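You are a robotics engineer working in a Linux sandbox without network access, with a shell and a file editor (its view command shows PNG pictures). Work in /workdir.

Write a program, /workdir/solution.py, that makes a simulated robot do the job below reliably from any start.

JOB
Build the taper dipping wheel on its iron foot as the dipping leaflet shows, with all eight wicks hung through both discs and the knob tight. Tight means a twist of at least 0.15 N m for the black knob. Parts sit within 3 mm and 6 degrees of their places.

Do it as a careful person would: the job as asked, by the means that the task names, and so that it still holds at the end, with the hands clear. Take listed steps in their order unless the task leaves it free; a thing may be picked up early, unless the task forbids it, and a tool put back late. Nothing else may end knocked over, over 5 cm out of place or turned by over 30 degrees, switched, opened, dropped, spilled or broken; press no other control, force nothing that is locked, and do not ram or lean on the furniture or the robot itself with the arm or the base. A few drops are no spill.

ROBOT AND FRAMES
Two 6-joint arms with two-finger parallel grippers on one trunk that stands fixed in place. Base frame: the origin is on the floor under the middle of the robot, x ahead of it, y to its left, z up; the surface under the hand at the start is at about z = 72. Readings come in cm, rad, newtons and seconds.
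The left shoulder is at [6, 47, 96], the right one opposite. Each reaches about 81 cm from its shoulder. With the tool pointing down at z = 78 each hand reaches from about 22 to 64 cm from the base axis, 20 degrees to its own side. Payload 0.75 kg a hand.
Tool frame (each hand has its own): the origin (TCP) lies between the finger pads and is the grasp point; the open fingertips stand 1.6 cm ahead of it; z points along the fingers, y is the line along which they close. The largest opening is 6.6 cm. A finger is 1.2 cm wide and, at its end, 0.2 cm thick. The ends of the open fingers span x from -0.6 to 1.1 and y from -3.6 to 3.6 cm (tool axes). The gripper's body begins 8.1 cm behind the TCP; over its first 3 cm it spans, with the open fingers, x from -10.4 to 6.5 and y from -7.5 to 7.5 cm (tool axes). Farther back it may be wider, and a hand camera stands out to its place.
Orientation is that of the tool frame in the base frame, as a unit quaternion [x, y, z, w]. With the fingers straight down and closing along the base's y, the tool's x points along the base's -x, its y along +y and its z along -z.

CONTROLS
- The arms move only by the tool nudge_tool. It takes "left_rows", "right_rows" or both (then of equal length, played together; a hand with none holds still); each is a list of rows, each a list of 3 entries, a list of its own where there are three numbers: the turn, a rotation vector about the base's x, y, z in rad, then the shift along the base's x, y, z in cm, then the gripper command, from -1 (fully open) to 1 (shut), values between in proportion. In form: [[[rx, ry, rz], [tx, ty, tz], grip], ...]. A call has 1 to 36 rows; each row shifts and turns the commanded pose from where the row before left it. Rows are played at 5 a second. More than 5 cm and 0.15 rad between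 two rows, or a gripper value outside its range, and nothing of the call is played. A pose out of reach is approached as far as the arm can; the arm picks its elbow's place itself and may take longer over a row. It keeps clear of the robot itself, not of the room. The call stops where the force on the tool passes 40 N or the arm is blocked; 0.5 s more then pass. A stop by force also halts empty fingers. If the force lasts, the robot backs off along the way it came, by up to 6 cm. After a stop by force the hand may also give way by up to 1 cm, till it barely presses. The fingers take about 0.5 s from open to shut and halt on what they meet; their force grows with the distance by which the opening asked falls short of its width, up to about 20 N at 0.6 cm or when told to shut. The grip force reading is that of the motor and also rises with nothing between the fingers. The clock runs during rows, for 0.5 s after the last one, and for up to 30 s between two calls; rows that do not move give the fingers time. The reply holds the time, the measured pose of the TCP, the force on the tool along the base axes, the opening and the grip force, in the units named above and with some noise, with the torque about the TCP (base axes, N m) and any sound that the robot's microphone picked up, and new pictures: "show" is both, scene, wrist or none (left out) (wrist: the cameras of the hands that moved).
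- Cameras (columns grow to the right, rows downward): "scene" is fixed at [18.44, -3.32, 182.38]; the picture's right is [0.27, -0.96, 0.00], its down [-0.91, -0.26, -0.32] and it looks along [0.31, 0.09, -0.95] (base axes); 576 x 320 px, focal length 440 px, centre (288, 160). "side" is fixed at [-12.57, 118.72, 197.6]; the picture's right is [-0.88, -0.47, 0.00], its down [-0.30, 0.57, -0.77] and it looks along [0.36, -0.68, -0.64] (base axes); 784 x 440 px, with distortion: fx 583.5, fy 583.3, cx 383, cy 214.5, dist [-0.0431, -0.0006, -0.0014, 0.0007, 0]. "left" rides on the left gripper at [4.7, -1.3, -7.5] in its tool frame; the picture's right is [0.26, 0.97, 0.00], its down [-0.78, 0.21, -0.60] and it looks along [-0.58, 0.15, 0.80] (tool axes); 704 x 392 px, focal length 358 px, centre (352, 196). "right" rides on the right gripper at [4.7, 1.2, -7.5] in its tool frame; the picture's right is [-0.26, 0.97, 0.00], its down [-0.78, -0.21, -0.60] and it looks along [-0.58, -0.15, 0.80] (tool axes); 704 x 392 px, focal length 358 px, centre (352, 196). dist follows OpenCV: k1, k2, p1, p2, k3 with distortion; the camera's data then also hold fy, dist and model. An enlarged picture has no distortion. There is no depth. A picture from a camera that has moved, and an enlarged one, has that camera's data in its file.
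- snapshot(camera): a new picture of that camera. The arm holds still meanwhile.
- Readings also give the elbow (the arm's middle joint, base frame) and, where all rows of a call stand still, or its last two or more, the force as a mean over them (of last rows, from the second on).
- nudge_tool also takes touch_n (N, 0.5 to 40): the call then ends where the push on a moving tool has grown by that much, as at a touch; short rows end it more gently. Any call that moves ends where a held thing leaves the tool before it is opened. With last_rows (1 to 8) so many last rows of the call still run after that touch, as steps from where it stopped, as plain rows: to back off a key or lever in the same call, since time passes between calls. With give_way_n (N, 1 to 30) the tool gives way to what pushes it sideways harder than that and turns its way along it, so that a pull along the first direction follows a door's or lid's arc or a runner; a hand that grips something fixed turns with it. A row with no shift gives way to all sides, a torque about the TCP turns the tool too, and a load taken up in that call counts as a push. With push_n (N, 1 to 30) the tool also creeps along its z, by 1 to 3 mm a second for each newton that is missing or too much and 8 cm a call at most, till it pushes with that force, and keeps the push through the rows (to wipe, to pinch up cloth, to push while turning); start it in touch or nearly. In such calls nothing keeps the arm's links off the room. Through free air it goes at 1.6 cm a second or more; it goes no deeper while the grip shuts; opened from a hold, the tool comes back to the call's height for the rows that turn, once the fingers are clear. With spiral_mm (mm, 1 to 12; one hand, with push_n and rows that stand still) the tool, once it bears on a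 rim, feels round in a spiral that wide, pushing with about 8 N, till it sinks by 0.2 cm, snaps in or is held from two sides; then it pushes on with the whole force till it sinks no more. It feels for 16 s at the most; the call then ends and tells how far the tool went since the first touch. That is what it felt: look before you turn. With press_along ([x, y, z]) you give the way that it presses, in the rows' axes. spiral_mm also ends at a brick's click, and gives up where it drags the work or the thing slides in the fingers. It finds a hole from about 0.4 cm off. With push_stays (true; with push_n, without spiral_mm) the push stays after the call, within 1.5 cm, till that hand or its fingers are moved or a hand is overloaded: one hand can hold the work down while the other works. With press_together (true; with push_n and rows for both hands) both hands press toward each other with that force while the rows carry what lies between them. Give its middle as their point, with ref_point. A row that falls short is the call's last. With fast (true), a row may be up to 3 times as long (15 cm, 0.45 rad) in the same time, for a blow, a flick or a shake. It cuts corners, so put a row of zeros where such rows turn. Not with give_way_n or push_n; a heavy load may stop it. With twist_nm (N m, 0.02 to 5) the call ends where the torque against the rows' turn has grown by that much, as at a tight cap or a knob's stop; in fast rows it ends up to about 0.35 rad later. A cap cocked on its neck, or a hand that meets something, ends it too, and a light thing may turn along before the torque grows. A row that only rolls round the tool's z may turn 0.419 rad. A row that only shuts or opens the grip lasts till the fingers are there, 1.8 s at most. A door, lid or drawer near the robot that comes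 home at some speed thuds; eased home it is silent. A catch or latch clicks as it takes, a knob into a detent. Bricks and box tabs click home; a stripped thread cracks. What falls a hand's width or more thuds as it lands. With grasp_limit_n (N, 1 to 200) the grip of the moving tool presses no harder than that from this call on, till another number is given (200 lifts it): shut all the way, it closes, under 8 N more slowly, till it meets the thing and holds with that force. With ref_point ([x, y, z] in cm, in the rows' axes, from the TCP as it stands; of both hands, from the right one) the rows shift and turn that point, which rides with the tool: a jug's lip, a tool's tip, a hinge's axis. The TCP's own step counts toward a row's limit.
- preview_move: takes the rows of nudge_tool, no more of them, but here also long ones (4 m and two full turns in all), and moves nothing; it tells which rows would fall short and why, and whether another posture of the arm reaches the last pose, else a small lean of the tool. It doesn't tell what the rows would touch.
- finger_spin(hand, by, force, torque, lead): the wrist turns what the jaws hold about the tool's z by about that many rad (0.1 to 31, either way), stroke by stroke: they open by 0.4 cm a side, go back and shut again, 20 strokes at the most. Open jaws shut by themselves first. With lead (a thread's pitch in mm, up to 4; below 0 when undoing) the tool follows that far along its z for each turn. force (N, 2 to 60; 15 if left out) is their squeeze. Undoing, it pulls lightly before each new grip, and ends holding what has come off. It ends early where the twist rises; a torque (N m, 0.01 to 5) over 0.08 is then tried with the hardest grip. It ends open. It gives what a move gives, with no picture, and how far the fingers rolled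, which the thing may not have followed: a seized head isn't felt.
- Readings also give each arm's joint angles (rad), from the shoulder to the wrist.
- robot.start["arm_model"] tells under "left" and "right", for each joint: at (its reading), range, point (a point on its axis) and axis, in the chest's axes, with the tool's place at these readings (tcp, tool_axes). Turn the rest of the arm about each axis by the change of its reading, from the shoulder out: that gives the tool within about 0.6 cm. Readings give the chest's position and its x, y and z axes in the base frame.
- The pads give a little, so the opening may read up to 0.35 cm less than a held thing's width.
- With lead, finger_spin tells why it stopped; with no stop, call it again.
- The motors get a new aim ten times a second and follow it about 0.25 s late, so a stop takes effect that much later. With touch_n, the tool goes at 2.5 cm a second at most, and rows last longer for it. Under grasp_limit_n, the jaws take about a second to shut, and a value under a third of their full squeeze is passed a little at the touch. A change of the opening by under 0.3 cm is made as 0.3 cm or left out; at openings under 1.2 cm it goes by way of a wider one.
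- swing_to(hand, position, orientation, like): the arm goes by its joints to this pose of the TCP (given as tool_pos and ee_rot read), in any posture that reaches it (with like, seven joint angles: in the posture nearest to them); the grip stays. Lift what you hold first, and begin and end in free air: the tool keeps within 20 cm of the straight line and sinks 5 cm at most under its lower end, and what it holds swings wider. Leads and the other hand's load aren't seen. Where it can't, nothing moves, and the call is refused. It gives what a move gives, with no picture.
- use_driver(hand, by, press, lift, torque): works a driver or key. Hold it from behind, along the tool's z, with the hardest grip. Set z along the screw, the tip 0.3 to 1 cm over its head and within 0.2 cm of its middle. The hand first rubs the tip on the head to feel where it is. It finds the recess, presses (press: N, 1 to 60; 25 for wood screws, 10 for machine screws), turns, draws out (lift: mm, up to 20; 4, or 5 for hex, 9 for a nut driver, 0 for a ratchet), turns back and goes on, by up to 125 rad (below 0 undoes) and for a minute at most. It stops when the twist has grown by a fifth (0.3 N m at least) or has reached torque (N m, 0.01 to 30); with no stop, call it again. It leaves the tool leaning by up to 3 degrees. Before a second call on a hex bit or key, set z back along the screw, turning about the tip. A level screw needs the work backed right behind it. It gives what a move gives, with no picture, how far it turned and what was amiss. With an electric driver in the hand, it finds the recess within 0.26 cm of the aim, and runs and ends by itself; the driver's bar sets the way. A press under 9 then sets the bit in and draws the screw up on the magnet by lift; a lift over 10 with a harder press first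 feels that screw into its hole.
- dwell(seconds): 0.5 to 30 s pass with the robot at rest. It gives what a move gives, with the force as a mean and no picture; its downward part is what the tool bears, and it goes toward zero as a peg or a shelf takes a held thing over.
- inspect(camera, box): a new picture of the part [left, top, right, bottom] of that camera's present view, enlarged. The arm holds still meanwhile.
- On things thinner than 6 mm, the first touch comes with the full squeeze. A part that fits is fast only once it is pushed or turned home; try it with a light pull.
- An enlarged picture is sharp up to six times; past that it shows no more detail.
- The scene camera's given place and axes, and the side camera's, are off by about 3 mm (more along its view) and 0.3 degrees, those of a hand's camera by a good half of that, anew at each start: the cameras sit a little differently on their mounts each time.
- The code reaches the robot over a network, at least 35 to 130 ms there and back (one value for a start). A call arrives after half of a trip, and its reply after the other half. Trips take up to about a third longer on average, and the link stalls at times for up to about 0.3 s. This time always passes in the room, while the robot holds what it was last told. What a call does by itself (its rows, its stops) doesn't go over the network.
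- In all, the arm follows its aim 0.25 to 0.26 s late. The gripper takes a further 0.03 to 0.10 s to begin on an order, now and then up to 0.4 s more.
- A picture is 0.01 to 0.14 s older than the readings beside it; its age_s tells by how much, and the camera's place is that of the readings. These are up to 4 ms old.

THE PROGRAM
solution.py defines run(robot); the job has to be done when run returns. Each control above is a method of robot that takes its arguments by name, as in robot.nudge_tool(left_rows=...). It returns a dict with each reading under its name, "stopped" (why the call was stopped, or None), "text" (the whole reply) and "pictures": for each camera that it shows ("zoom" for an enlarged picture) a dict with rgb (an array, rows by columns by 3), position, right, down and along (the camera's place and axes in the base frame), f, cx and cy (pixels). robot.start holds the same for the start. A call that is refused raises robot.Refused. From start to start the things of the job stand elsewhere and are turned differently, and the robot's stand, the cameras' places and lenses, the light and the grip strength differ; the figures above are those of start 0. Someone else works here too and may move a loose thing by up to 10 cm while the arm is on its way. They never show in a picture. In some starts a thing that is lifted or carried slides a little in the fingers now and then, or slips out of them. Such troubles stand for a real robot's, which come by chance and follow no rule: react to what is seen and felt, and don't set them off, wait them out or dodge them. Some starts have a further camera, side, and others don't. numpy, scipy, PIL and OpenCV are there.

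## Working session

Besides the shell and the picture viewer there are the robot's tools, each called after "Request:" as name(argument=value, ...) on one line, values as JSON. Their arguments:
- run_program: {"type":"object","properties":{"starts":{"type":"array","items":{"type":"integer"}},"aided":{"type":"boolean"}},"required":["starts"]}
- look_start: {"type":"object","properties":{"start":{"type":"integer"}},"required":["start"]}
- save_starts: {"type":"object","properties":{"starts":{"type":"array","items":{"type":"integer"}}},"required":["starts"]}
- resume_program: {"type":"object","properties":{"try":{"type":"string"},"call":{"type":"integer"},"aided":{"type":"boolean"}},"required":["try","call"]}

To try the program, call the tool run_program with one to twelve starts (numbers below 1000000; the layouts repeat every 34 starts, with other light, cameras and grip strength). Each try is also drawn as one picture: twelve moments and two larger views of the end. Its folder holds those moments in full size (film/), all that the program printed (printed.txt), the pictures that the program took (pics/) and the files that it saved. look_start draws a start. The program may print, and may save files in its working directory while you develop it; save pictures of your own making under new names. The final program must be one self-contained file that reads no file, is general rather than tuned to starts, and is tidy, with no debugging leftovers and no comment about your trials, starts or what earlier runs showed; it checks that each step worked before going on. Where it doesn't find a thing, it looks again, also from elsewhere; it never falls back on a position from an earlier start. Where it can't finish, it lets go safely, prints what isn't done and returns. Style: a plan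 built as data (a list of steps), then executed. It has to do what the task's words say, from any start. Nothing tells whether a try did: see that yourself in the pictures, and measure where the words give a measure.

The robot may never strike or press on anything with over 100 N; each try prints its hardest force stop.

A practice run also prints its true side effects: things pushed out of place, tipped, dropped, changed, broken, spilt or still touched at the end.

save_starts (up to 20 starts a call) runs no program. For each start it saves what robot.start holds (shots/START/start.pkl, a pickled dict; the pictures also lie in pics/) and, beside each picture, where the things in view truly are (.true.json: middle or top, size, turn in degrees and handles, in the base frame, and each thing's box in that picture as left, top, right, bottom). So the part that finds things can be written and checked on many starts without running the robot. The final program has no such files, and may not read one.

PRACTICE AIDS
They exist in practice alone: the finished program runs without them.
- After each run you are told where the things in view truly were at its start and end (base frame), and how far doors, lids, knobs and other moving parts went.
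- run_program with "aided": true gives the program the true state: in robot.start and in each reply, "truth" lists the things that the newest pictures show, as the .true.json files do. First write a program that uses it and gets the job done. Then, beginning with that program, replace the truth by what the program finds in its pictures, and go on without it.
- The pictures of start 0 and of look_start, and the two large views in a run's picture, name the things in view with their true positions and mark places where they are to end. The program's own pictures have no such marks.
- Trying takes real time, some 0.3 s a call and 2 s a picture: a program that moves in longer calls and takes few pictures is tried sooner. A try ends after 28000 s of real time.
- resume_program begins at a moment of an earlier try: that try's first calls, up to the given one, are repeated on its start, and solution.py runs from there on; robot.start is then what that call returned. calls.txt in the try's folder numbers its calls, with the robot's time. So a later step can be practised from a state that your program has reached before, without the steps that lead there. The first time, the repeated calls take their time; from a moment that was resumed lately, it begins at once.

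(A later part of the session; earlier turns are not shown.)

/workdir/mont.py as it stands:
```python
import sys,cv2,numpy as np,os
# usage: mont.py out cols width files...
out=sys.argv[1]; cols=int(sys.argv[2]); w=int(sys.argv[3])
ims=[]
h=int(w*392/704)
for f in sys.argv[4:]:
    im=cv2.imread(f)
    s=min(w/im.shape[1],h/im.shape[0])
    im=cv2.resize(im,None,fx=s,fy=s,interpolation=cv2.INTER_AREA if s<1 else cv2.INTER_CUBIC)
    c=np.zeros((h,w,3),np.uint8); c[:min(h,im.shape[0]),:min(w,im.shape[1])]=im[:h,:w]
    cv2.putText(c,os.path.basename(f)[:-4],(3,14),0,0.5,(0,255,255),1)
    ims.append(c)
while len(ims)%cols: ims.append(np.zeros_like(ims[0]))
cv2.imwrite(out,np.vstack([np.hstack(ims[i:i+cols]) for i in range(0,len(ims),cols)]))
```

View /tmp/a.png

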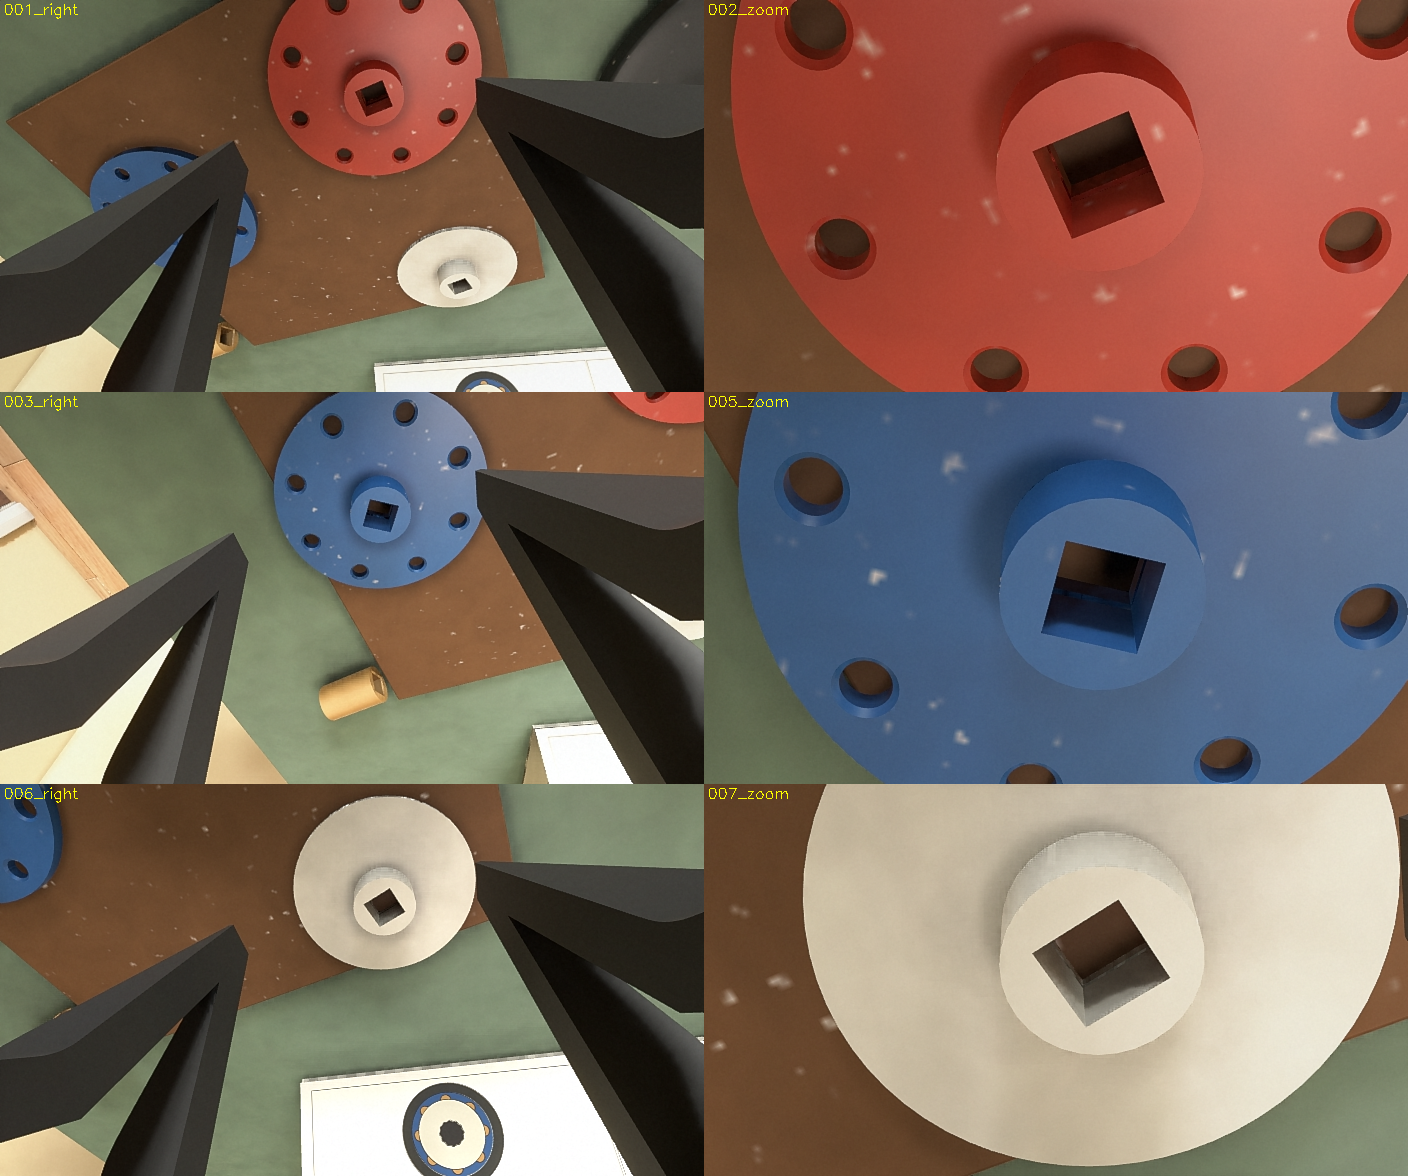

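View /tmp/b.png

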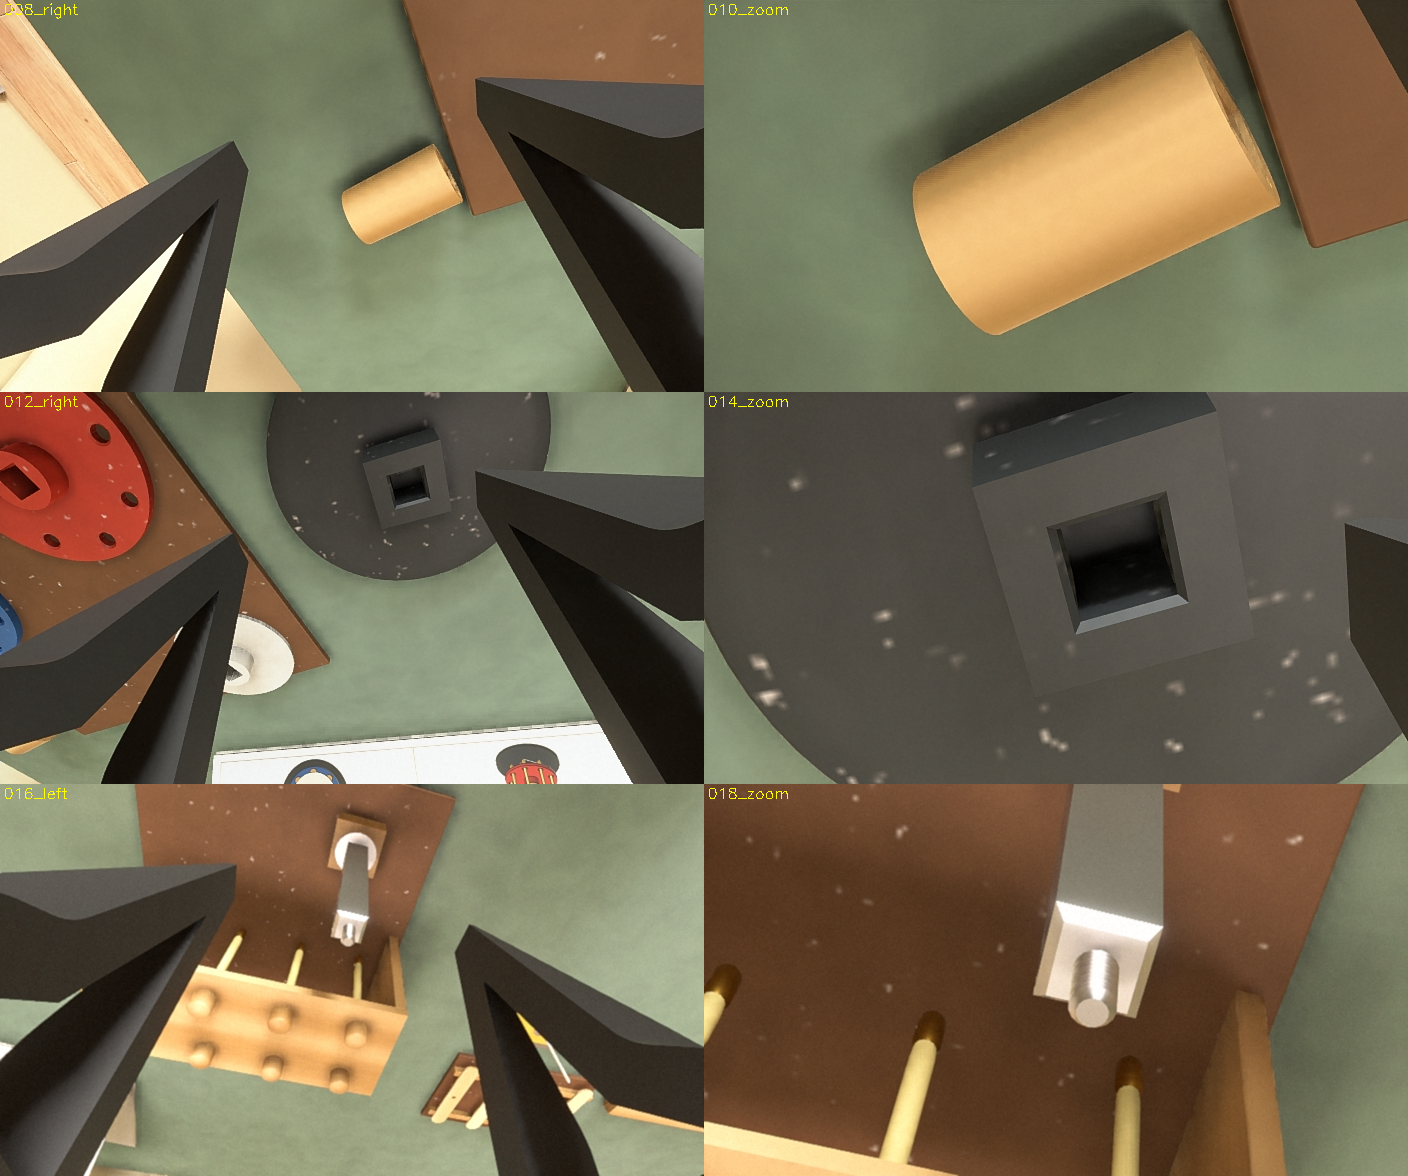

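View /tmp/c.png

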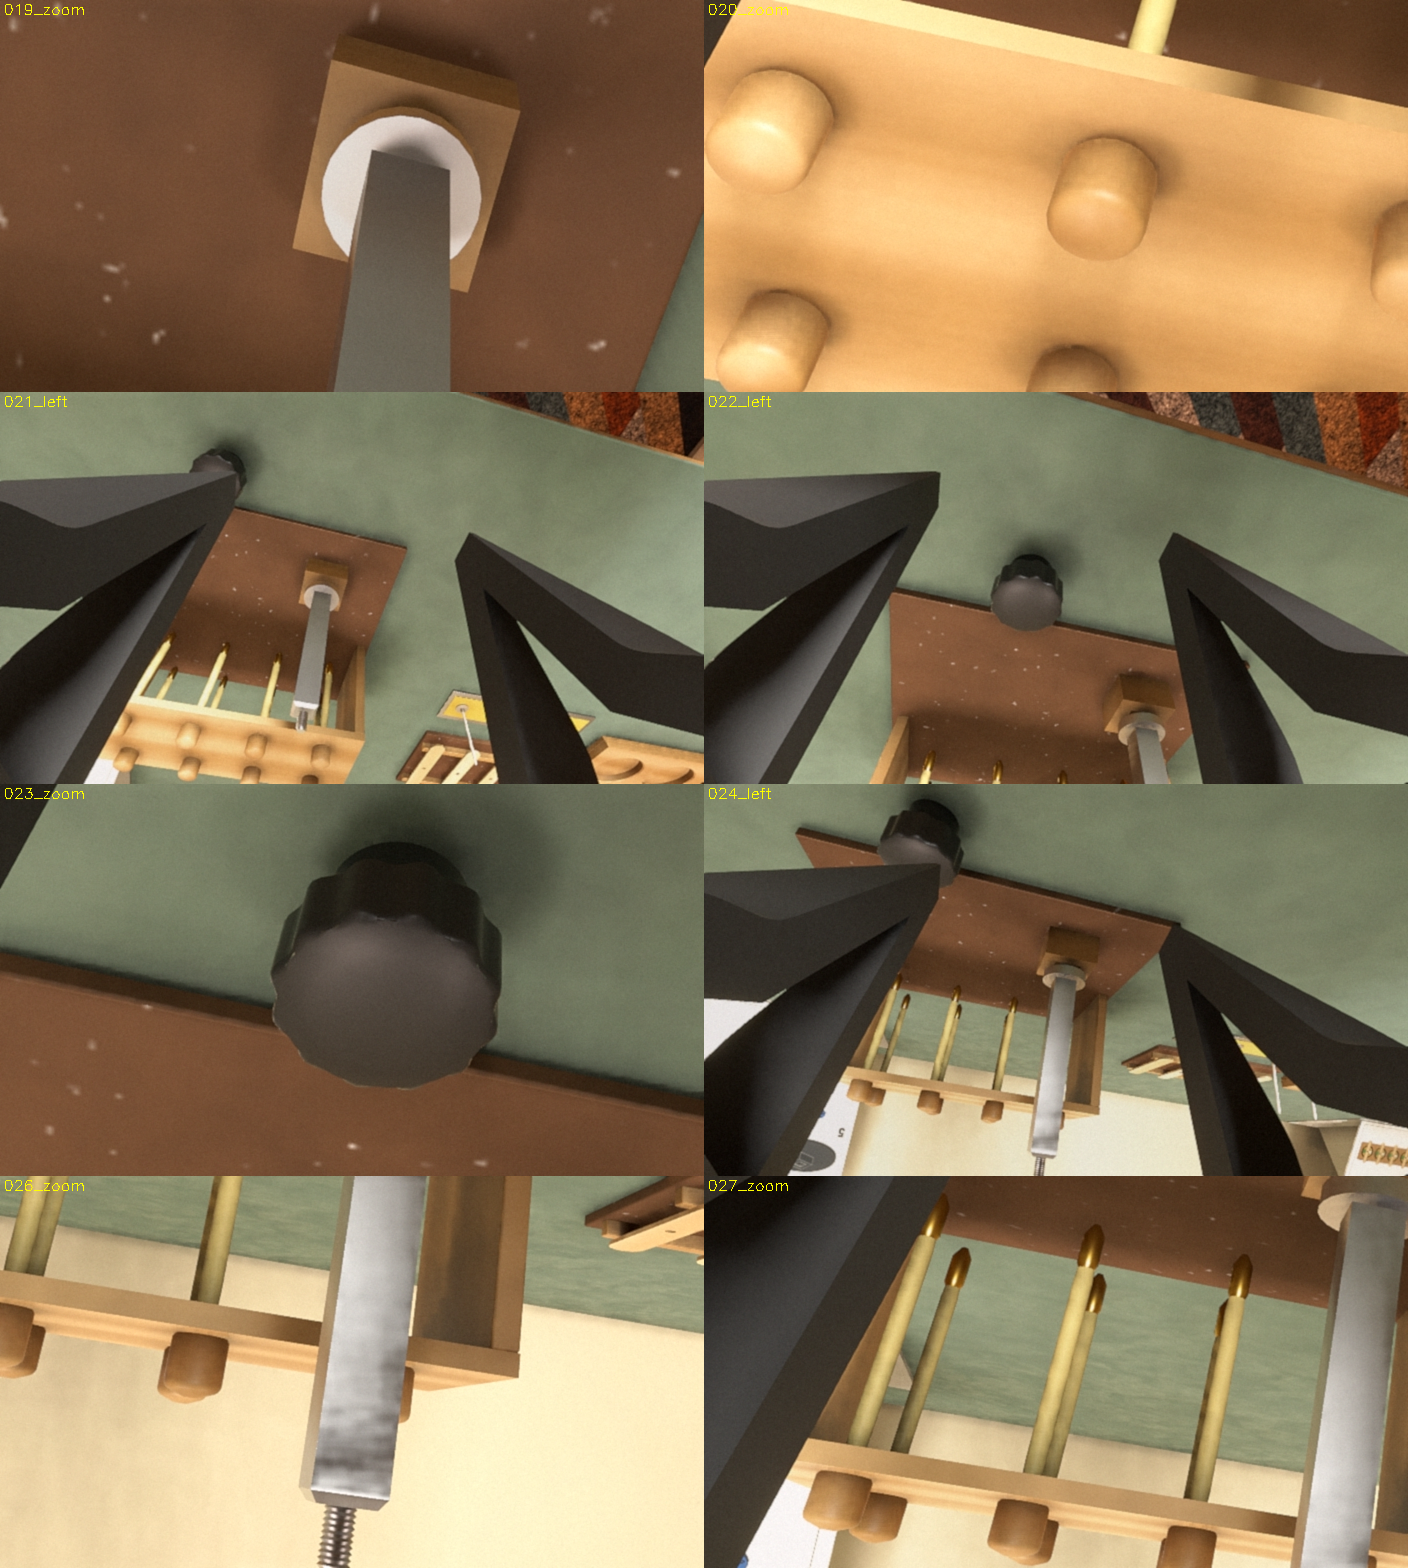

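```bash
cd /workdir; python3 - <<'EOF'
import cv2,numpy as np
ims=[]
for s in range(1,20):
    im=cv2.imread(f'shots/{s}/pics/000_right.png'); im=cv2.resize(im,(440,245),interpolation=cv2.INTER_AREA); cv2.putText(im,str(s),(5,15),0,0.6,(0,255,255),2); ims.append(im)
ims.append(ims[0]*0)
cv2.imwrite('/tmp/a.png',np.vstack([np.hstack(ims[i:i+4]) for i in range(0,20,4)]))
EOF
cat > /tmp/fk.py <<'EOF'
import pickle,numpy as np
from scipy.spatial.transform import Rotation as Rot
np.set_printoptions(precision=3,suppress=True)
for s in (0,5,7):
  st=pickle.load(open(f'shots/{s}/start.pkl','rb'))
  for h in('left','right'):
    m=st['arm_model'][h]
    def fk(q):
        R=np.eye(3);t=np.zeros(3);pts=[];axs=[]
        for i in range(7):
            a=np.array(m['axis'][i]);p=np.array(m['point'][i])
            pts.append(R@p+t);axs.append(R@a)
            if np.linalg.norm(a)<.5: continue
            Ri=Rot.from_rotvec(a/np.linalg.norm(a)*(q[i]-m['at'][i])).as_matrix()
            t=R@(p-Ri@p)+t;R=R@Ri
        return R@np.array(m['tcp'])+t,R@np.array(m['tool_axes']).T,pts,axs
    p,R,pts,axs=fk(np.zeros(7))
    print(s,h,p,R.round(3).tolist());
    if s==0: print(np.array(pts),np.array(axs))
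st=pickle.load(open(f'shots/0/start.pkl','rb'));m=st['arm_model']['right']
for r in pickle.load(open('runs/003_start0/log.pkl','rb'))[:12]:
    if 'right_joint angles' in r:
        p,R,_,_=fk(r['right_joint angles']); print(p+r['chest position']-r['right_tool_pos'], np.degrees(Rot.from_matrix(R@Rot.from_quat(r['right_ee_rot']).as_matrix().T).as_rotvec()))
        pic=r['pictures'].get('right')
        if pic:
            Rt=Rot.from_quat(r['right_ee_rot']).as_matrix()
            print('   cam',Rt.T@(pic['position']-r['right_tool_pos']),Rt.T@pic['right'],Rt.T@pic['along'], pic['position'],list(pic))
print(list(r))
EOF
python3 /tmp/fk.py
```

```text
0 left [11.958 47.001 79.978] [[1.0, 0.001, -0.001], [-0.001, 1.0, -0.0], [0.001, 0.0, 1.0]]
[[ 6.    47.    -4.8  ]
 [ 6.    47.     0.   ]
 [ 6.    47.     0.   ]
 [11.961 46.999 30.001]
 [11.967 46.999 50.001]
 [11.961 46.997 59.995]
 [11.964 47.002 70.477]] [[ 0.  0. -1.]
 [ 0.  1.  0.]
 [ 0.  0.  0.]
 [ 0.  1.  0.]
 [-0.  0. -1.]
 [-0.  1.  0.]
 [ 0.  0. -1.]]
0 right [ 11.949 -47.005  79.971] [[1.0, -0.001, -0.001], [0.001, 1.0, -0.0], [0.001, 0.0, 1.0]]
[[  6.    -47.     -4.81 ]
 [  6.    -47.      0.   ]
 [  6.    -47.     -0.   ]
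 [ 11.959 -47.001  30.003]
 [ 11.956 -46.999  49.992]
 [ 11.959 -46.996  59.998]
 [ 11.954 -47.001  70.47 ]] [[ 0.  0.  1.]
 [-0.  1.  0.]
 [ 0.  0.  0.]
 [-0.  1.  0.]
 [-0.  0.  1.]
 [-0.  1.  0.]
 [-0. -0.  1.]]
5 left [11.937 46.994 79.968] [[1.0, 0.001, -0.001], [-0.001, 1.0, -0.0], [0.001, 0.0, 1.0]]
5 right [ 11.939 -46.999  79.97 ] [[1.0, -0.001, -0.001], [0.001, 1.0, 0.0], [0.001, -0.0, 1.0]]
7 left [11.936 46.996 79.985] [[1.0, 0.001, -0.001], [-0.001, 1.0, -0.0], [0.001, 0.0, 1.0]]
7 right [ 11.944 -47.004  79.97 ] [[1.0, -0.001, -0.001], [0.001, 1.0, -0.0], [0.001, 0.0, 1.0]]
[ 0.064 -0.019  0.046] [-0.022 -0.079  0.037]
   cam [ 4.708  1.296 -7.522] [-0.255  0.967  0.003] [-0.575 -0.154  0.804] [ 34.15 -16.97  92.21] ['position', 'right', 'down', 'along', 'f', 'cx', 'cy', 'age_s', 'rgb']
[0.029 0.042 0.067] [ 0.089 -0.047  0.037]
   cam [ 4.703  1.291 -7.514] [-0.255  0.967  0.001] [-0.574 -0.152  0.804] [ 39.02 -32.95  91.57] ['position', 'right', 'down', 'along', 'f', 'cx', 'cy', 'age_s', 'rgb']
[-0.02   0.017 -0.016] [ 0.02  -0.058 -0.048]
   cam [ 4.743  1.295 -7.489] [-0.257  0.967  0.   ] [-0.575 -0.153  0.803] [ 49.89 -14.83  90.55] ['position', 'right', 'down', 'along', 'f', 'cx', 'cy', 'age_s', 'rgb']
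[-0.019 -0.016 -0.048] [-0.005  0.071  0.071]
   cam [ 4.736  1.272 -7.484] [-0.256  0.967  0.001] [-0.575 -0.153  0.804] [ 51.78 -39.13  86.96] ['position', 'right', 'down', 'along', 'f', 'cx', 'cy', 'age_s', 'rgb']
[ 0.038 -0.016  0.012] [-0.003 -0.207  0.019]
[-0.038 -0.018 -0.08 ] [-0.043  0.074 -0.011]
   cam [ 4.715  1.274 -7.513] [-0.257  0.967  0.   ] [-0.575 -0.153  0.804] [40.14 -0.   91.98] ['position', 'right', 'down', 'along', 'f', 'cx', 'cy', 'age_s', 'rgb']
[ 0.003 -0.012 -0.004] [-0.045 -0.023 -0.004]
['stopped', 'text', 't', 'left_tool_pos', 'left_ee_rot', 'left_wrist_force', 'left_mean force', 'left_moment', 'left_gripper_width', 'left_grasp_force', 'left_joint angles', 'left_elbow', 'right_tool_pos', 'right_ee_rot', 'right_wrist_force', 'right_mean force', 'right_moment', 'right_gripper_width', 'right_grasp_force', 'right_joint angles', 'right_elbow', "right joints allow a turn about the tool's z of", 'chest position', 'chest axes', 'truth', 'pictures']
```

View /tmp/a.png

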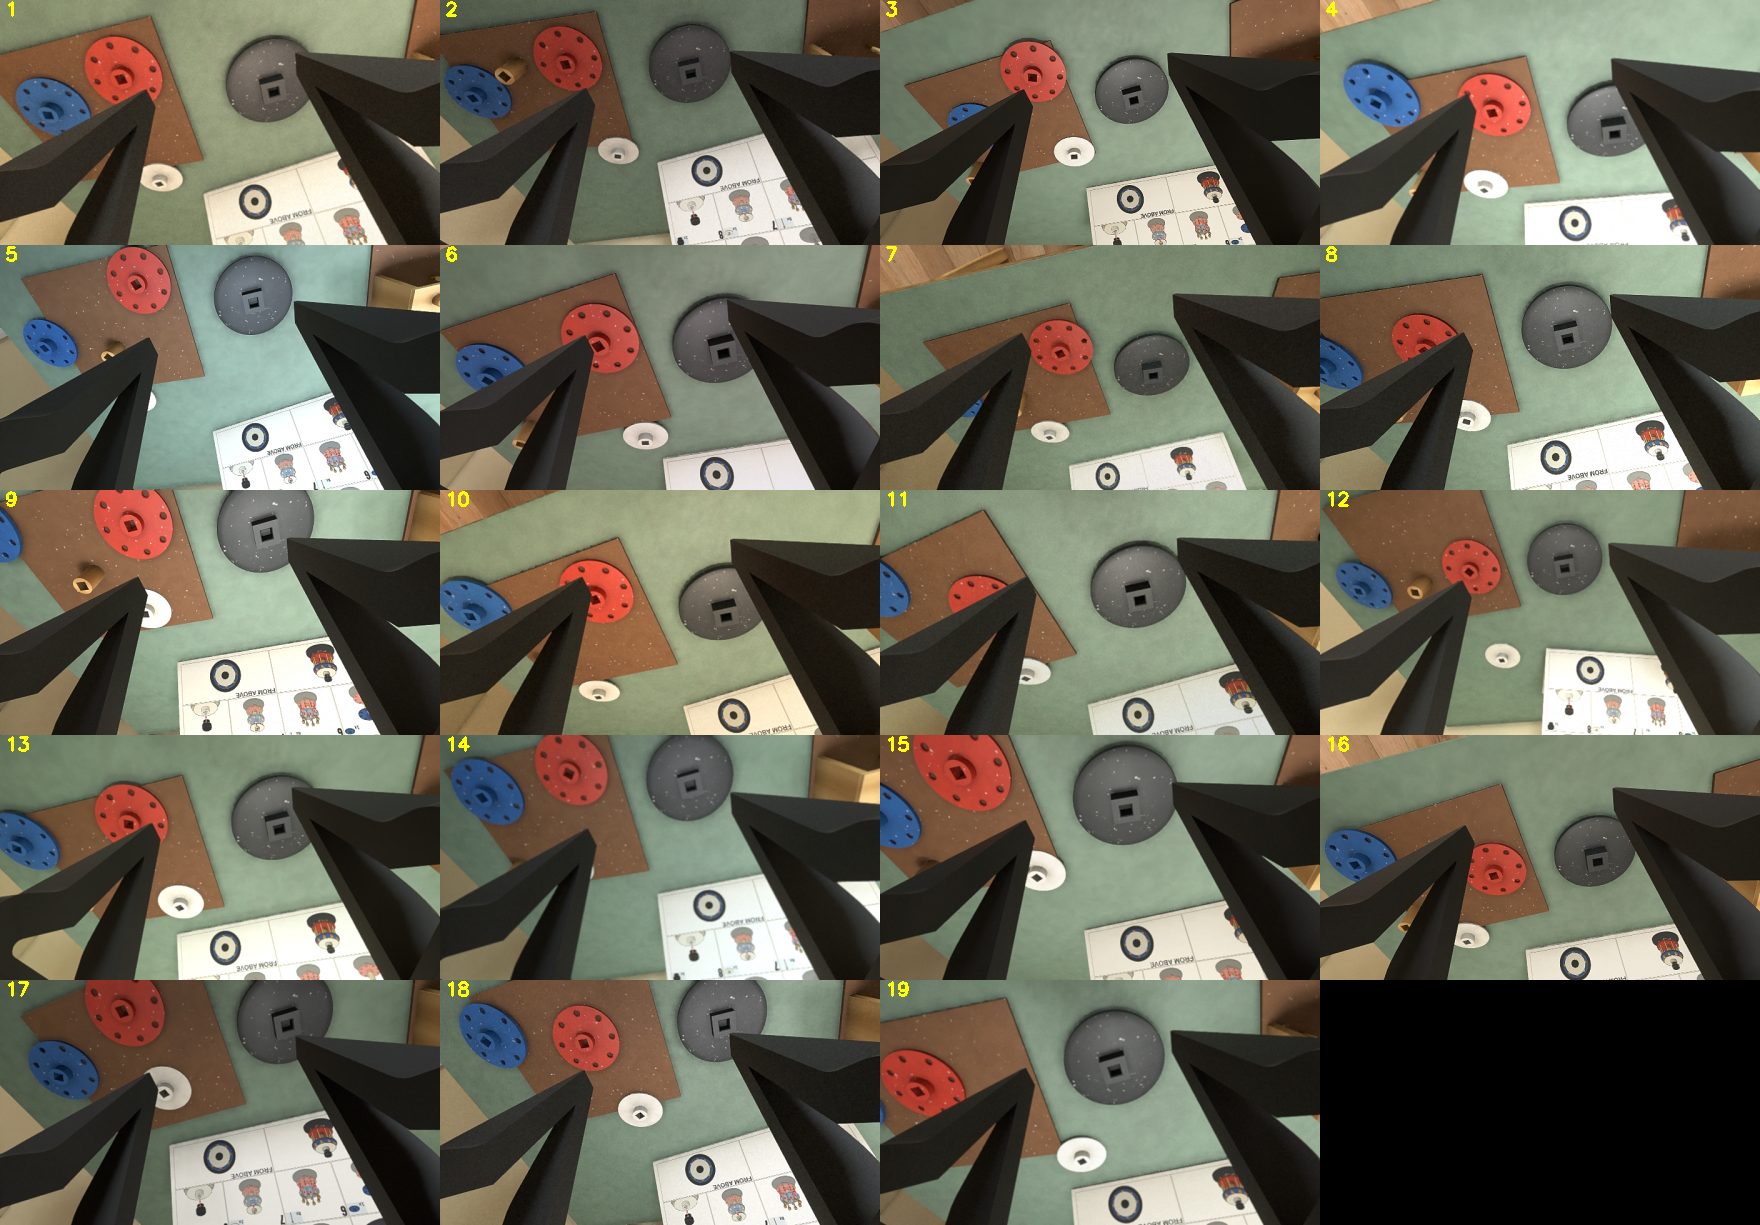

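```bash
cd /workdir; cat > /tmp/cam.py <<'EOF'
import pickle,numpy as np,cv2
from scipy.spatial.transform import Rotation as Rot
np.set_printoptions(precision=3,suppress=True)
for h in('left','right'):
  rays=[[],[]]
  for s in range(20):
    st=pickle.load(open(f'shots/{s}/start.pkl','rb'))
    pic=st['pictures'][h]; Rt=Rot.from_quat(st[h+'_ee_rot']).as_matrix()
    C=Rt.T@(pic['position']-st[h+'_tool_pos']); A=Rt.T@np.array([pic['right'],pic['down'],pic['along']]).T
    g=cv2.cvtColor(pic['rgb'],cv2.COLOR_RGB2GRAY)
    pr=[]
    for y in(-3.3,3.3):
        d=A.T@(np.array([0,y,1.6])-C); pr.append(d[:2]/d[2]*pic['f']+[pic['cx'],pic['cy']])
    print(h,s,C,A[:,2],A[:,0],pic['f'],np.round(pr).tolist(),[k for k in pic if k in('dist','fy')], st[h+'_gripper_width'], list(st['pictures'])[3:])
EOF
python3 /tmp/cam.py
```

```text
left 0 [ 4.813 -1.259 -7.508] [-0.575  0.153  0.804] [0.257 0.967 0.   ] 358.5 [[234.0, 119.0], [457.0, 171.0]] [] 6.6 ['side']
left 1 [ 4.813 -1.229 -7.532] [-0.575  0.152  0.804] [0.256 0.967 0.001] 358.5 [[234.0, 119.0], [457.0, 171.0]] [] 6.61 ['side']
left 2 [ 4.81  -1.215 -7.51 ] [-0.576  0.153  0.803] [0.256 0.967 0.   ] 358.5 [[233.0, 118.0], [456.0, 171.0]] [] 6.59 ['side']
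left 3 [ 4.796 -1.22  -7.519] [-0.578  0.152  0.802] [0.255 0.967 0.001] 358.5 [[233.0, 117.0], [457.0, 169.0]] [] 6.59 ['side']
left 4 [ 4.796 -1.2   -7.523] [-0.579  0.15   0.802] [0.256 0.967 0.003] 358.5 [[234.0, 116.0], [457.0, 169.0]] [] 6.6 ['side']
left 5 [ 4.793 -1.194 -7.491] [-0.576  0.152  0.803] [0.255 0.967 0.   ] 358.5 [[232.0, 118.0], [456.0, 170.0]] [] 6.61 ['side']
left 6 [ 4.815 -1.23  -7.498] [-0.578  0.151  0.802] [0.255 0.967 0.002] 358.5 [[234.0, 118.0], [458.0, 170.0]] [] 6.59 ['side']
left 7 [ 4.813 -1.224 -7.531] [-0.576  0.151  0.803] [0.257 0.966 0.003] 358.5 [[234.0, 118.0], [457.0, 171.0]] [] 6.61 ['side']
left 8 [ 4.803 -1.229 -7.494] [-0.577  0.152  0.802] [0.257 0.966 0.001] 358.5 [[234.0, 117.0], [457.0, 170.0]] [] 6.59 ['side']
left 9 [ 4.83  -1.25  -7.488] [-0.577  0.154  0.802] [ 0.254  0.967 -0.003] 358.5 [[233.0, 119.0], [457.0, 171.0]] [] 6.61 ['side']
left 10 [ 4.808 -1.224 -7.496] [-0.576  0.151  0.803] [0.255 0.967 0.001] 358.5 [[234.0, 118.0], [457.0, 171.0]] [] 6.6 ['side']
left 11 [ 4.831 -1.225 -7.496] [-0.577  0.15   0.803] [0.256 0.967 0.003] 358.5 [[234.0, 119.0], [457.0, 171.0]] [] 6.6 ['side']
left 12 [ 4.831 -1.23  -7.544] [-0.577  0.154  0.802] [ 0.258  0.966 -0.001] 358.5 [[233.0, 118.0], [456.0, 170.0]] [] 6.6 ['side']
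left 13 [ 4.8   -1.215 -7.51 ] [-0.577  0.153  0.802] [0.257 0.966 0.001] 358.5 [[233.0, 117.0], [456.0, 170.0]] [] 6.6 ['side']
left 14 [ 4.815 -1.19  -7.503] [-0.577  0.15   0.803] [0.255 0.967 0.002] 358.5 [[233.0, 118.0], [456.0, 171.0]] [] 6.59 ['side']
left 15 [ 4.78  -1.225 -7.496] [-0.576  0.153  0.803] [0.256 0.967 0.   ] 358.5 [[233.0, 117.0], [457.0, 170.0]] [] 6.6 ['side']
left 16 [ 4.795 -1.21  -7.489] [-0.578  0.152  0.802] [0.257 0.967 0.001] 358.5 [[233.0, 117.0], [457.0, 170.0]] [] 6.61 ['side']
left 17 [ 4.826 -1.205 -7.531] [-0.577  0.153  0.803] [0.257 0.966 0.001] 358.5 [[233.0, 118.0], [456.0, 170.0]] [] 6.6 ['side']
left 18 [ 4.803 -1.229 -7.518] [-0.576  0.152  0.803] [0.256 0.967 0.001] 358.5 [[234.0, 118.0], [457.0, 170.0]] [] 6.6 ['side']
left 19 [ 4.803 -1.235 -7.517] [-0.578  0.154  0.802] [ 0.256  0.967 -0.001] 358.5 [[233.0, 117.0], [457.0, 170.0]] [] 6.61 ['side']
right 0 [ 4.727  1.258 -7.494] [-0.574 -0.153  0.804] [-0.256  0.967  0.001] 358.5 [[245.0, 169.0], [470.0, 117.0]] [] 6.6 ['side']
right 1 [ 4.757  1.25  -7.483] [-0.575 -0.153  0.804] [-0.256  0.967  0.001] 358.5 [[246.0, 170.0], [470.0, 118.0]] [] 6.61 ['side']
right 2 [ 4.702  1.263 -7.521] [-0.575 -0.153  0.804] [-0.257  0.966  0.001] 358.5 [[245.0, 168.0], [469.0, 115.0]] [] 6.59 ['side']
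right 3 [ 4.73   1.274 -7.501] [-0.577 -0.154  0.802] [-0.257  0.966  0.001] 358.5 [[245.0, 168.0], [470.0, 115.0]] [] 6.59 ['side']
right 4 [ 4.722  1.248 -7.503] [-0.577 -0.154  0.802] [-0.255  0.967  0.002] 358.5 [[246.0, 168.0], [470.0, 115.0]] [] 6.6 ['side']
right 5 [ 4.732  1.293 -7.481] [-0.575 -0.154  0.803] [-0.258  0.966  0.001] 358.5 [[245.0, 170.0], [469.0, 117.0]] [] 6.61 ['side']
right 6 [ 4.749  1.258 -7.473] [-0.577 -0.154  0.802] [-0.258  0.966  0.   ] 358.5 [[246.0, 170.0], [470.0, 116.0]] [] 6.59 ['side']
right 7 [ 4.727  1.278 -7.479] [-0.576 -0.155  0.802] [-0.256  0.967  0.002] 358.5 [[245.0, 169.0], [470.0, 116.0]] [] 6.61 ['side']
right 8 [ 4.762  1.283 -7.501] [-0.577 -0.155  0.802] [-0.256  0.967  0.002] 358.5 [[246.0, 169.0], [469.0, 117.0]] [] 6.59 ['side']
right 9 [ 4.717  1.278 -7.489] [-0.575 -0.154  0.803] [-0.257  0.966  0.   ] 358.5 [[245.0, 169.0], [469.0, 116.0]] [] 6.61 ['side']
right 10 [ 4.732  1.294 -7.477] [-0.575 -0.154  0.804] [-0.258  0.966  0.001] 358.5 [[245.0, 170.0], [469.0, 117.0]] [] 6.6 ['side']
right 11 [ 4.695  1.249 -7.489] [-0.576 -0.153  0.803] [-0.256  0.967  0.001] 358.5 [[245.0, 168.0], [470.0, 115.0]] [] 6.6 ['side']
right 12 [ 4.727  1.273 -7.487] [-0.577 -0.151  0.803] [-0.255  0.967 -0.001] 358.5 [[244.0, 169.0], [469.0, 116.0]] [] 6.6 ['side']
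right 13 [ 4.737  1.249 -7.454] [-0.578 -0.151  0.802] [-0.256  0.967 -0.002] 358.5 [[245.0, 169.0], [470.0, 116.0]] [] 6.6 ['side']
right 14 [ 4.747  1.278 -7.474] [-0.576 -0.153  0.803] [-0.258  0.966 -0.001] 358.5 [[245.0, 170.0], [469.0, 117.0]] [] 6.59 ['side']
right 15 [ 4.697  1.248 -7.513] [-0.576 -0.153  0.803] [-0.257  0.967  0.001] 358.5 [[246.0, 168.0], [470.0, 115.0]] [] 6.6 ['side']
right 16 [ 4.717  1.288 -7.525] [-0.578 -0.152  0.802] [-0.256  0.967 -0.001] 358.5 [[244.0, 168.0], [468.0, 115.0]] [] 6.61 ['side']
right 17 [ 4.71   1.288 -7.515] [-0.577 -0.152  0.803] [-0.255  0.967  0.   ] 358.5 [[244.0, 168.0], [468.0, 115.0]] [] 6.6 ['side']
right 18 [ 4.757  1.288 -7.514] [-0.576 -0.153  0.803] [-0.257  0.966 -0.   ] 358.5 [[245.0, 170.0], [468.0, 117.0]] [] 6.6 ['side']
right 19 [ 4.729  1.278 -7.483] [-0.577 -0.153  0.803] [-0.257  0.967 -0.   ] 358.5 [[245.0, 169.0], [469.0, 116.0]] [] 6.61 ['side']
```

```bash
cd /workdir
mkdir -p dev; cat > dev/kin.py <<'EOF'
import numpy as np
from scipy.spatial.transform import Rotation as Rot
def Rz(a): c,s=np.cos(a),np.sin(a); return np.array([[c,-s,0],[s,c,0],[0,0,1.]])
def Ry(a): c,s=np.cos(a),np.sin(a); return np.array([[c,0,s],[0,1,0],[-s,0,c]])
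def Rx(a): c,s=np.cos(a),np.sin(a); return np.array([[1,0,0],[0,c,-s],[0,s,c]])
def T(R=None,p=None):
    M=np.eye(4)
    if R is not None: M[:3,:3]=R
    if p is not None: M[:3,3]=p
    return M
SG={'left':-1,'right':1}
def fk(h,q,full=False):
    s=SG[h]; p0=np.array([6,-47.*s,96]); R0=Rz(s*q[0]); R1=R0@Ry(q[1]); p1=p0+R1@[5.96,0,30]
    R2=R1@Ry(q[2]); p2=p1+R2@[0,0,30]; R3=R2@Rz(s*q[3]); R4=R3@Ry(q[4]); R5=R4@Rz(s*q[5])
    M=T(R5,p2+R5@[0,0,19.98])
    if full: return M,np.array([p0,p0,p1,p2,p2,p2]),np.array([s*R0[:,2],R0[:,1],R0[:,1],s*R2[:,2],R3[:,1],s*R5[:,2]])
    return M
def ik(h,M):
    s=SG[h]; w=M[:3,3]-19.98*M[:3,2]-[6,-47.*s,96]
    a=np.arctan2(w[1],w[0]); r=np.hypot(w[0],w[1]); d=np.linalg.norm(w); L=np.hypot(5.96,30); off=np.arctan2(5.96,30)
    c=(d*d-L*L-900)/(60*L)
    e=np.arccos(np.clip(c,-1,1))
    q1=np.arctan2(r,w[2])-np.arctan2(30*np.sin(e),L+30*np.cos(e))-off; q2=e+off
    W=(Rz(a)@Ry(q1+q2)).T@M[:3,:3]
    return np.array([s*a,q1,q2,s*np.arctan2(W[1,2],W[0,2]),np.arccos(np.clip(W[2,2],-1,1)),s*np.arctan2(W[2,1],-W[2,0])])
def tool(p,lean=0,head=0,flip=0):
    return T(Rz(np.radians(head))@Ry(np.radians(180-lean))@Rz(np.pi*flip),p)
def readT(r,h): return T(Rot.from_quat(r[h+'_ee_rot']).as_matrix(),r[h+'_tool_pos'])
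def readq(r,h): return np.delete(r[h+'_joint angles'],2)
class Drv:
    def __init__(s,robot):
        s.robot=robot; s.cmd={h:readT(robot.start,h) for h in SG}; s.log=[]; s.g={h:-1 for h in SG}
    def go(s,h,M,show='none',still=2,step=2.5,**kw):
        M0=s.cmd[h]; rv=Rot.from_matrix(M[:3,:3]@M0[:3,:3].T).as_rotvec(); d=M[:3,3]-M0[:3,3]
        n=int(max(1,np.ceil(np.linalg.norm(d)/step),np.ceil(np.linalg.norm(rv)/0.12)))
        rows=[[list(rv/n),list(d/n),s.g[h]]]*n+[[[0,0,0],[0,0,0],s.g[h]]]*still
        r=s.robot.nudge_tool(**{h+'_rows':rows},show=show,**kw); s.cmd[h]=M.copy()
        r['cmd']=M.copy(); r['hand']=h; s.log.append(r); return r
EOF
cat > solution.py <<'EOF'
import sys,pickle,time; sys.path.insert(0,'/workdir/dev')
from kin import *
np.set_printoptions(precision=2,suppress=True,linewidth=200)
def run(robot):
    D=Drv(robot); h='right'
    def rep(tag,r):
        M=readT(r,h); C=D.cmd[h]
        print(tag,'err mm',10*(M[:3,3]-C[:3,3]),'dq mrad',np.round(1000*(ik(h,M)-ik(h,C))),'F',r[h+'_wrist_force'],r['t'])
    M=tool([47,-5,90],30,30)
    rep('go',D.go(h,M))
    for i in range(3): rep('still',D.go(h,M))
    for ax in (2,0,1):
      for sg,n in((-1,7),(1,10)):
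        for i in range(n):
            M[ax,3]+=sg*0.15; rep(f'ax{ax} {sg}',D.go(h,M,still=0))
    t=time.time()
    for k,tp in enumerate(([45,-8,88],[47,-5,90])):
      G=tool(tp,30,30); M=G.copy()
      for i in range(8):
        r=D.go(h,M,still=0); A=readT(r,h); e=G[:3,3]-A[:3,3]; rv=Rot.from_matrix(G[:3,:3]@A[:3,:3].T).as_rotvec()
        print('servo',10*e,np.degrees(rv))
        M=T(Rot.from_rotvec(rv).as_matrix()@M[:3,:3],M[:3,3]+e)
    print(time.time()-t)
EOF
```

```text
(no output)
```

Request:
run_program(starts=[0])

```text
start 0: the program ran to its end; ended at 60 s after 71 calls; force stops 0; side effects: none; picture: runs/004_start0/film.png
truly, at the start (base frame, cm): square post middle [41.0, 36.0, 79.9], turned -90.0 degrees; red guide disc middle [41.5, -18.3, 73.6], turned -83.0 degrees; blue wick disc middle [46.8, -34.1, 73.7], turned 151.0 degrees; wooden sleeve middle [61.6, -39.9, 73.4], turned -164.0 degrees; white keeper disc middle [57.8, -15.8, 73.4], turned -162.0 degrees; weighted wick middle [50.0, 38.5, 79.0], turned 0.0 degrees; weighted wick middle [50.0, 33.5, 79.0], turned 0.0 degrees; weighted wick middle [50.0, 28.5, 79.0], turned 0.0 degrees; weighted wick middle [50.0, 23.5, 79.0], turned 0.0 degrees; weighted wick middle [55.0, 38.5, 79.0], turned 0.0 degrees; weighted wick middle [55.0, 33.5, 79.0], turned 0.0 degrees; weighted wick middle [55.0, 28.5, 79.0], turned 0.0 degrees; weighted wick middle [55.0, 23.5, 79.0], turned 0.0 degrees; black knob middle [33.7, 27.2, 73.5], turned -94.0 degrees; wick rack board middle [47.0, 31.0, 77.4], turned -90.0 degrees; iron foot middle [47.0, 0.0, 73.7], turned -90.0 degrees
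truly, at the end (base frame, cm): square post middle [41.0, 36.0, 79.9], turned -90.0 degrees; red guide disc middle [41.5, -18.3, 73.6], turned -83.0 degrees; blue wick disc middle [46.8, -34.1, 73.7], turned 151.0 degrees; wooden sleeve middle [61.6, -39.9, 73.4], turned -164.0 degrees; white keeper disc middle [57.8, -15.8, 73.4], turned -162.0 degrees; weighted wick middle [50.0, 38.5, 79.0], turned 0.0 degrees; weighted wick middle [50.0, 33.5, 79.0], turned 0.0 degrees; weighted wick middle [50.0, 28.5, 79.0], turned 0.0 degrees; weighted wick middle [50.0, 23.5, 79.0], turned 0.0 degrees; weighted wick middle [55.0, 38.5, 79.0], turned 0.0 degrees; weighted wick middle [55.0, 33.5, 79.0], turned 0.0 degrees; weighted wick middle [55.0, 28.5, 79.0], turned 0.0 degrees; weighted wick middle [55.0, 23.5, 79.0], turned 0.0 degrees; black knob middle [33.7, 27.2, 73.5], turned -94.0 degrees; iron foot middle [47.0, 0.0, 73.7], turned -90.0 degrees; disc board middle [49.1, -24.6, 72.3], turned -83.0 degrees
4, -4.9, -1.4] 31.7
ax0 1 err mm [-4.1 -2.7 -0.6] dq mrad [ -3. -14.  24.  20.  -8. -19.] F [-5.8, -5.9, -1.7] 32.5
ax0 1 err mm [-4.8 -2.3  0.3] dq mrad [ -2. -16.  25.  22.  -8. -19.] F [-7.1, -6.4, 0.2] 33.3
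ax1 -1 err mm [-4.4 -1.2  0.3] dq mrad [ -1. -12.  17.  24.  -3. -21.] F [-4.0, -5.1, -0.9] 34.1
ax1 -1 err mm [-3.1 -0.9 -0. ] dq mrad [ -3.  -8.  11.  26.  -1. -24.] F [-1.8, -1.3, 0.2] 34.9
ax1 -1 err mm [-1.8  0.2  0.3] dq mrad [ -3.  -3.   3.  25.   1. -24.] F [1.6, 2.9, 1.8] 35.7
ax1 -1 err mm [-1.8  0.1 -1.8] dq mrad [ -3.  -0.   4.  25.  -2. -22.] F [4.5, 4.7, 1.5] 36.5
ax1 -1 err mm [-2.2 -0.7 -4.8] dq mrad [ -3.   3.   8.  21.  -4. -17.] F [4.6, 5.1, 0.4] 37.3
ax1 -1 err mm [-1.9 -0.3 -5.9] dq mrad [ -3.   6.   5.  23.  -3. -19.] F [4.0, 5.9, 1.1] 38.1
ax1 -1 err mm [-1.7 -1.  -8. ] dq mrad [ -5.  10.   4.  26.  -2. -24.] F [6.5, 6.3, -1.0] 38.9
ax1 1 err mm [-1.7 -2.9 -8.4] dq mrad [ -8.   7.  11.  29.  -4. -28.] F [0.9, 1.4, -2.1] 39.7
ax1 1 err mm [-1.7 -4.4 -8.4] dq mrad [-10.   3.  17.  29.  -7. -30.] F [-0.1, 0.3, -1.3] 40.5
ax1 1 err mm [-1.7 -5.5 -7.5] dq mrad [-10.   0.  19.  26.  -4. -24.] F [-2.5, -3.9, -2.8] 41.3
ax1 1 err mm [-1.7 -4.8 -5. ] dq mrad [-10.  -5.  21.  30.  -9. -27.] F [-4.2, -5.3, -0.9] 42.1
ax1 1 err mm [-1.8 -4.4 -2.8] dq mrad [ -9.  -8.  19.  29.  -5. -26.] F [-4.2, -5.5, -1.1] 42.9
ax1 1 err mm [-1.9 -5.8 -2.7] dq mrad [-11. -12.  25.  29.  -8. -27.] F [-5.0, -5.5, -0.9] 43.7
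ax1 1 err mm [-1.8 -5.1 -0.8] dq mrad [-11. -15.  26.  30. -11. -28.] F [-6.0, -7.6, 0.2] 44.5
ax1 1 err mm [-1.9 -4.6 -1.2] dq mrad [ -9. -13.  24.  26.  -9. -22.] F [-5.9, -7.0, -0.7] 45.3
ax1 1 err mm [-2.3 -4.  -1.5] dq mrad [ -8. -11.  21.  28.  -7. -24.] F [-7.4, -7.8, 0.3] 46.1
ax1 1 err mm [-2.4 -4.3 -0.7] dq mrad [ -8. -14.  24.  26.  -9. -23.] F [-5.6, -6.1, 0.0] 46.9
servo [2.4 0.9 8.4] [ 0.29 -1.47 -0.53]
servo [-1.5  2.7  1.6] [0.05 0.13 0.14]
servo [1.7 0.2 1.8] [0.18 0.05 0.16]
servo [ 2.8 -0.1  2.3] [ 0.25 -0.25 -0.69]
servo [1.2 0.7 1.3] [ 0.11 -0.11  0.16]
servo [-0.2 -0.3 -0.8] [0.08 0.02 0.13]
servo [-1.1  0.2 -1.3] [0.08 0.02 0.13]
servo [-1.4 -0.5 -1.6] [-0.19  0.06  0.19]
servo [0.8 5.6 1. ] [-0.44 -0.49 -0.14]
servo [ 1.6 -1.8 -1. ] [ 0.06 -0.18 -0.5 ]
servo [ 0.7 -1.4  0.1] [ 0.23 -0.31 -0.07]
servo [-1.7 -2.  -1.2] [-0.19  0.18  0.09]
servo [-0.2  0.1  4.3] [0.05 0.13 0.14]
servo [0.9 1.3 5.5] [ 0.36 -0.51  0.05]
servo [1.  1.2 4.7] [ 0.42 -0.49 -0.17]
servo [0.  1.  2.6] [ 0.31 -0.41  0.16]
16.071486711502075
```

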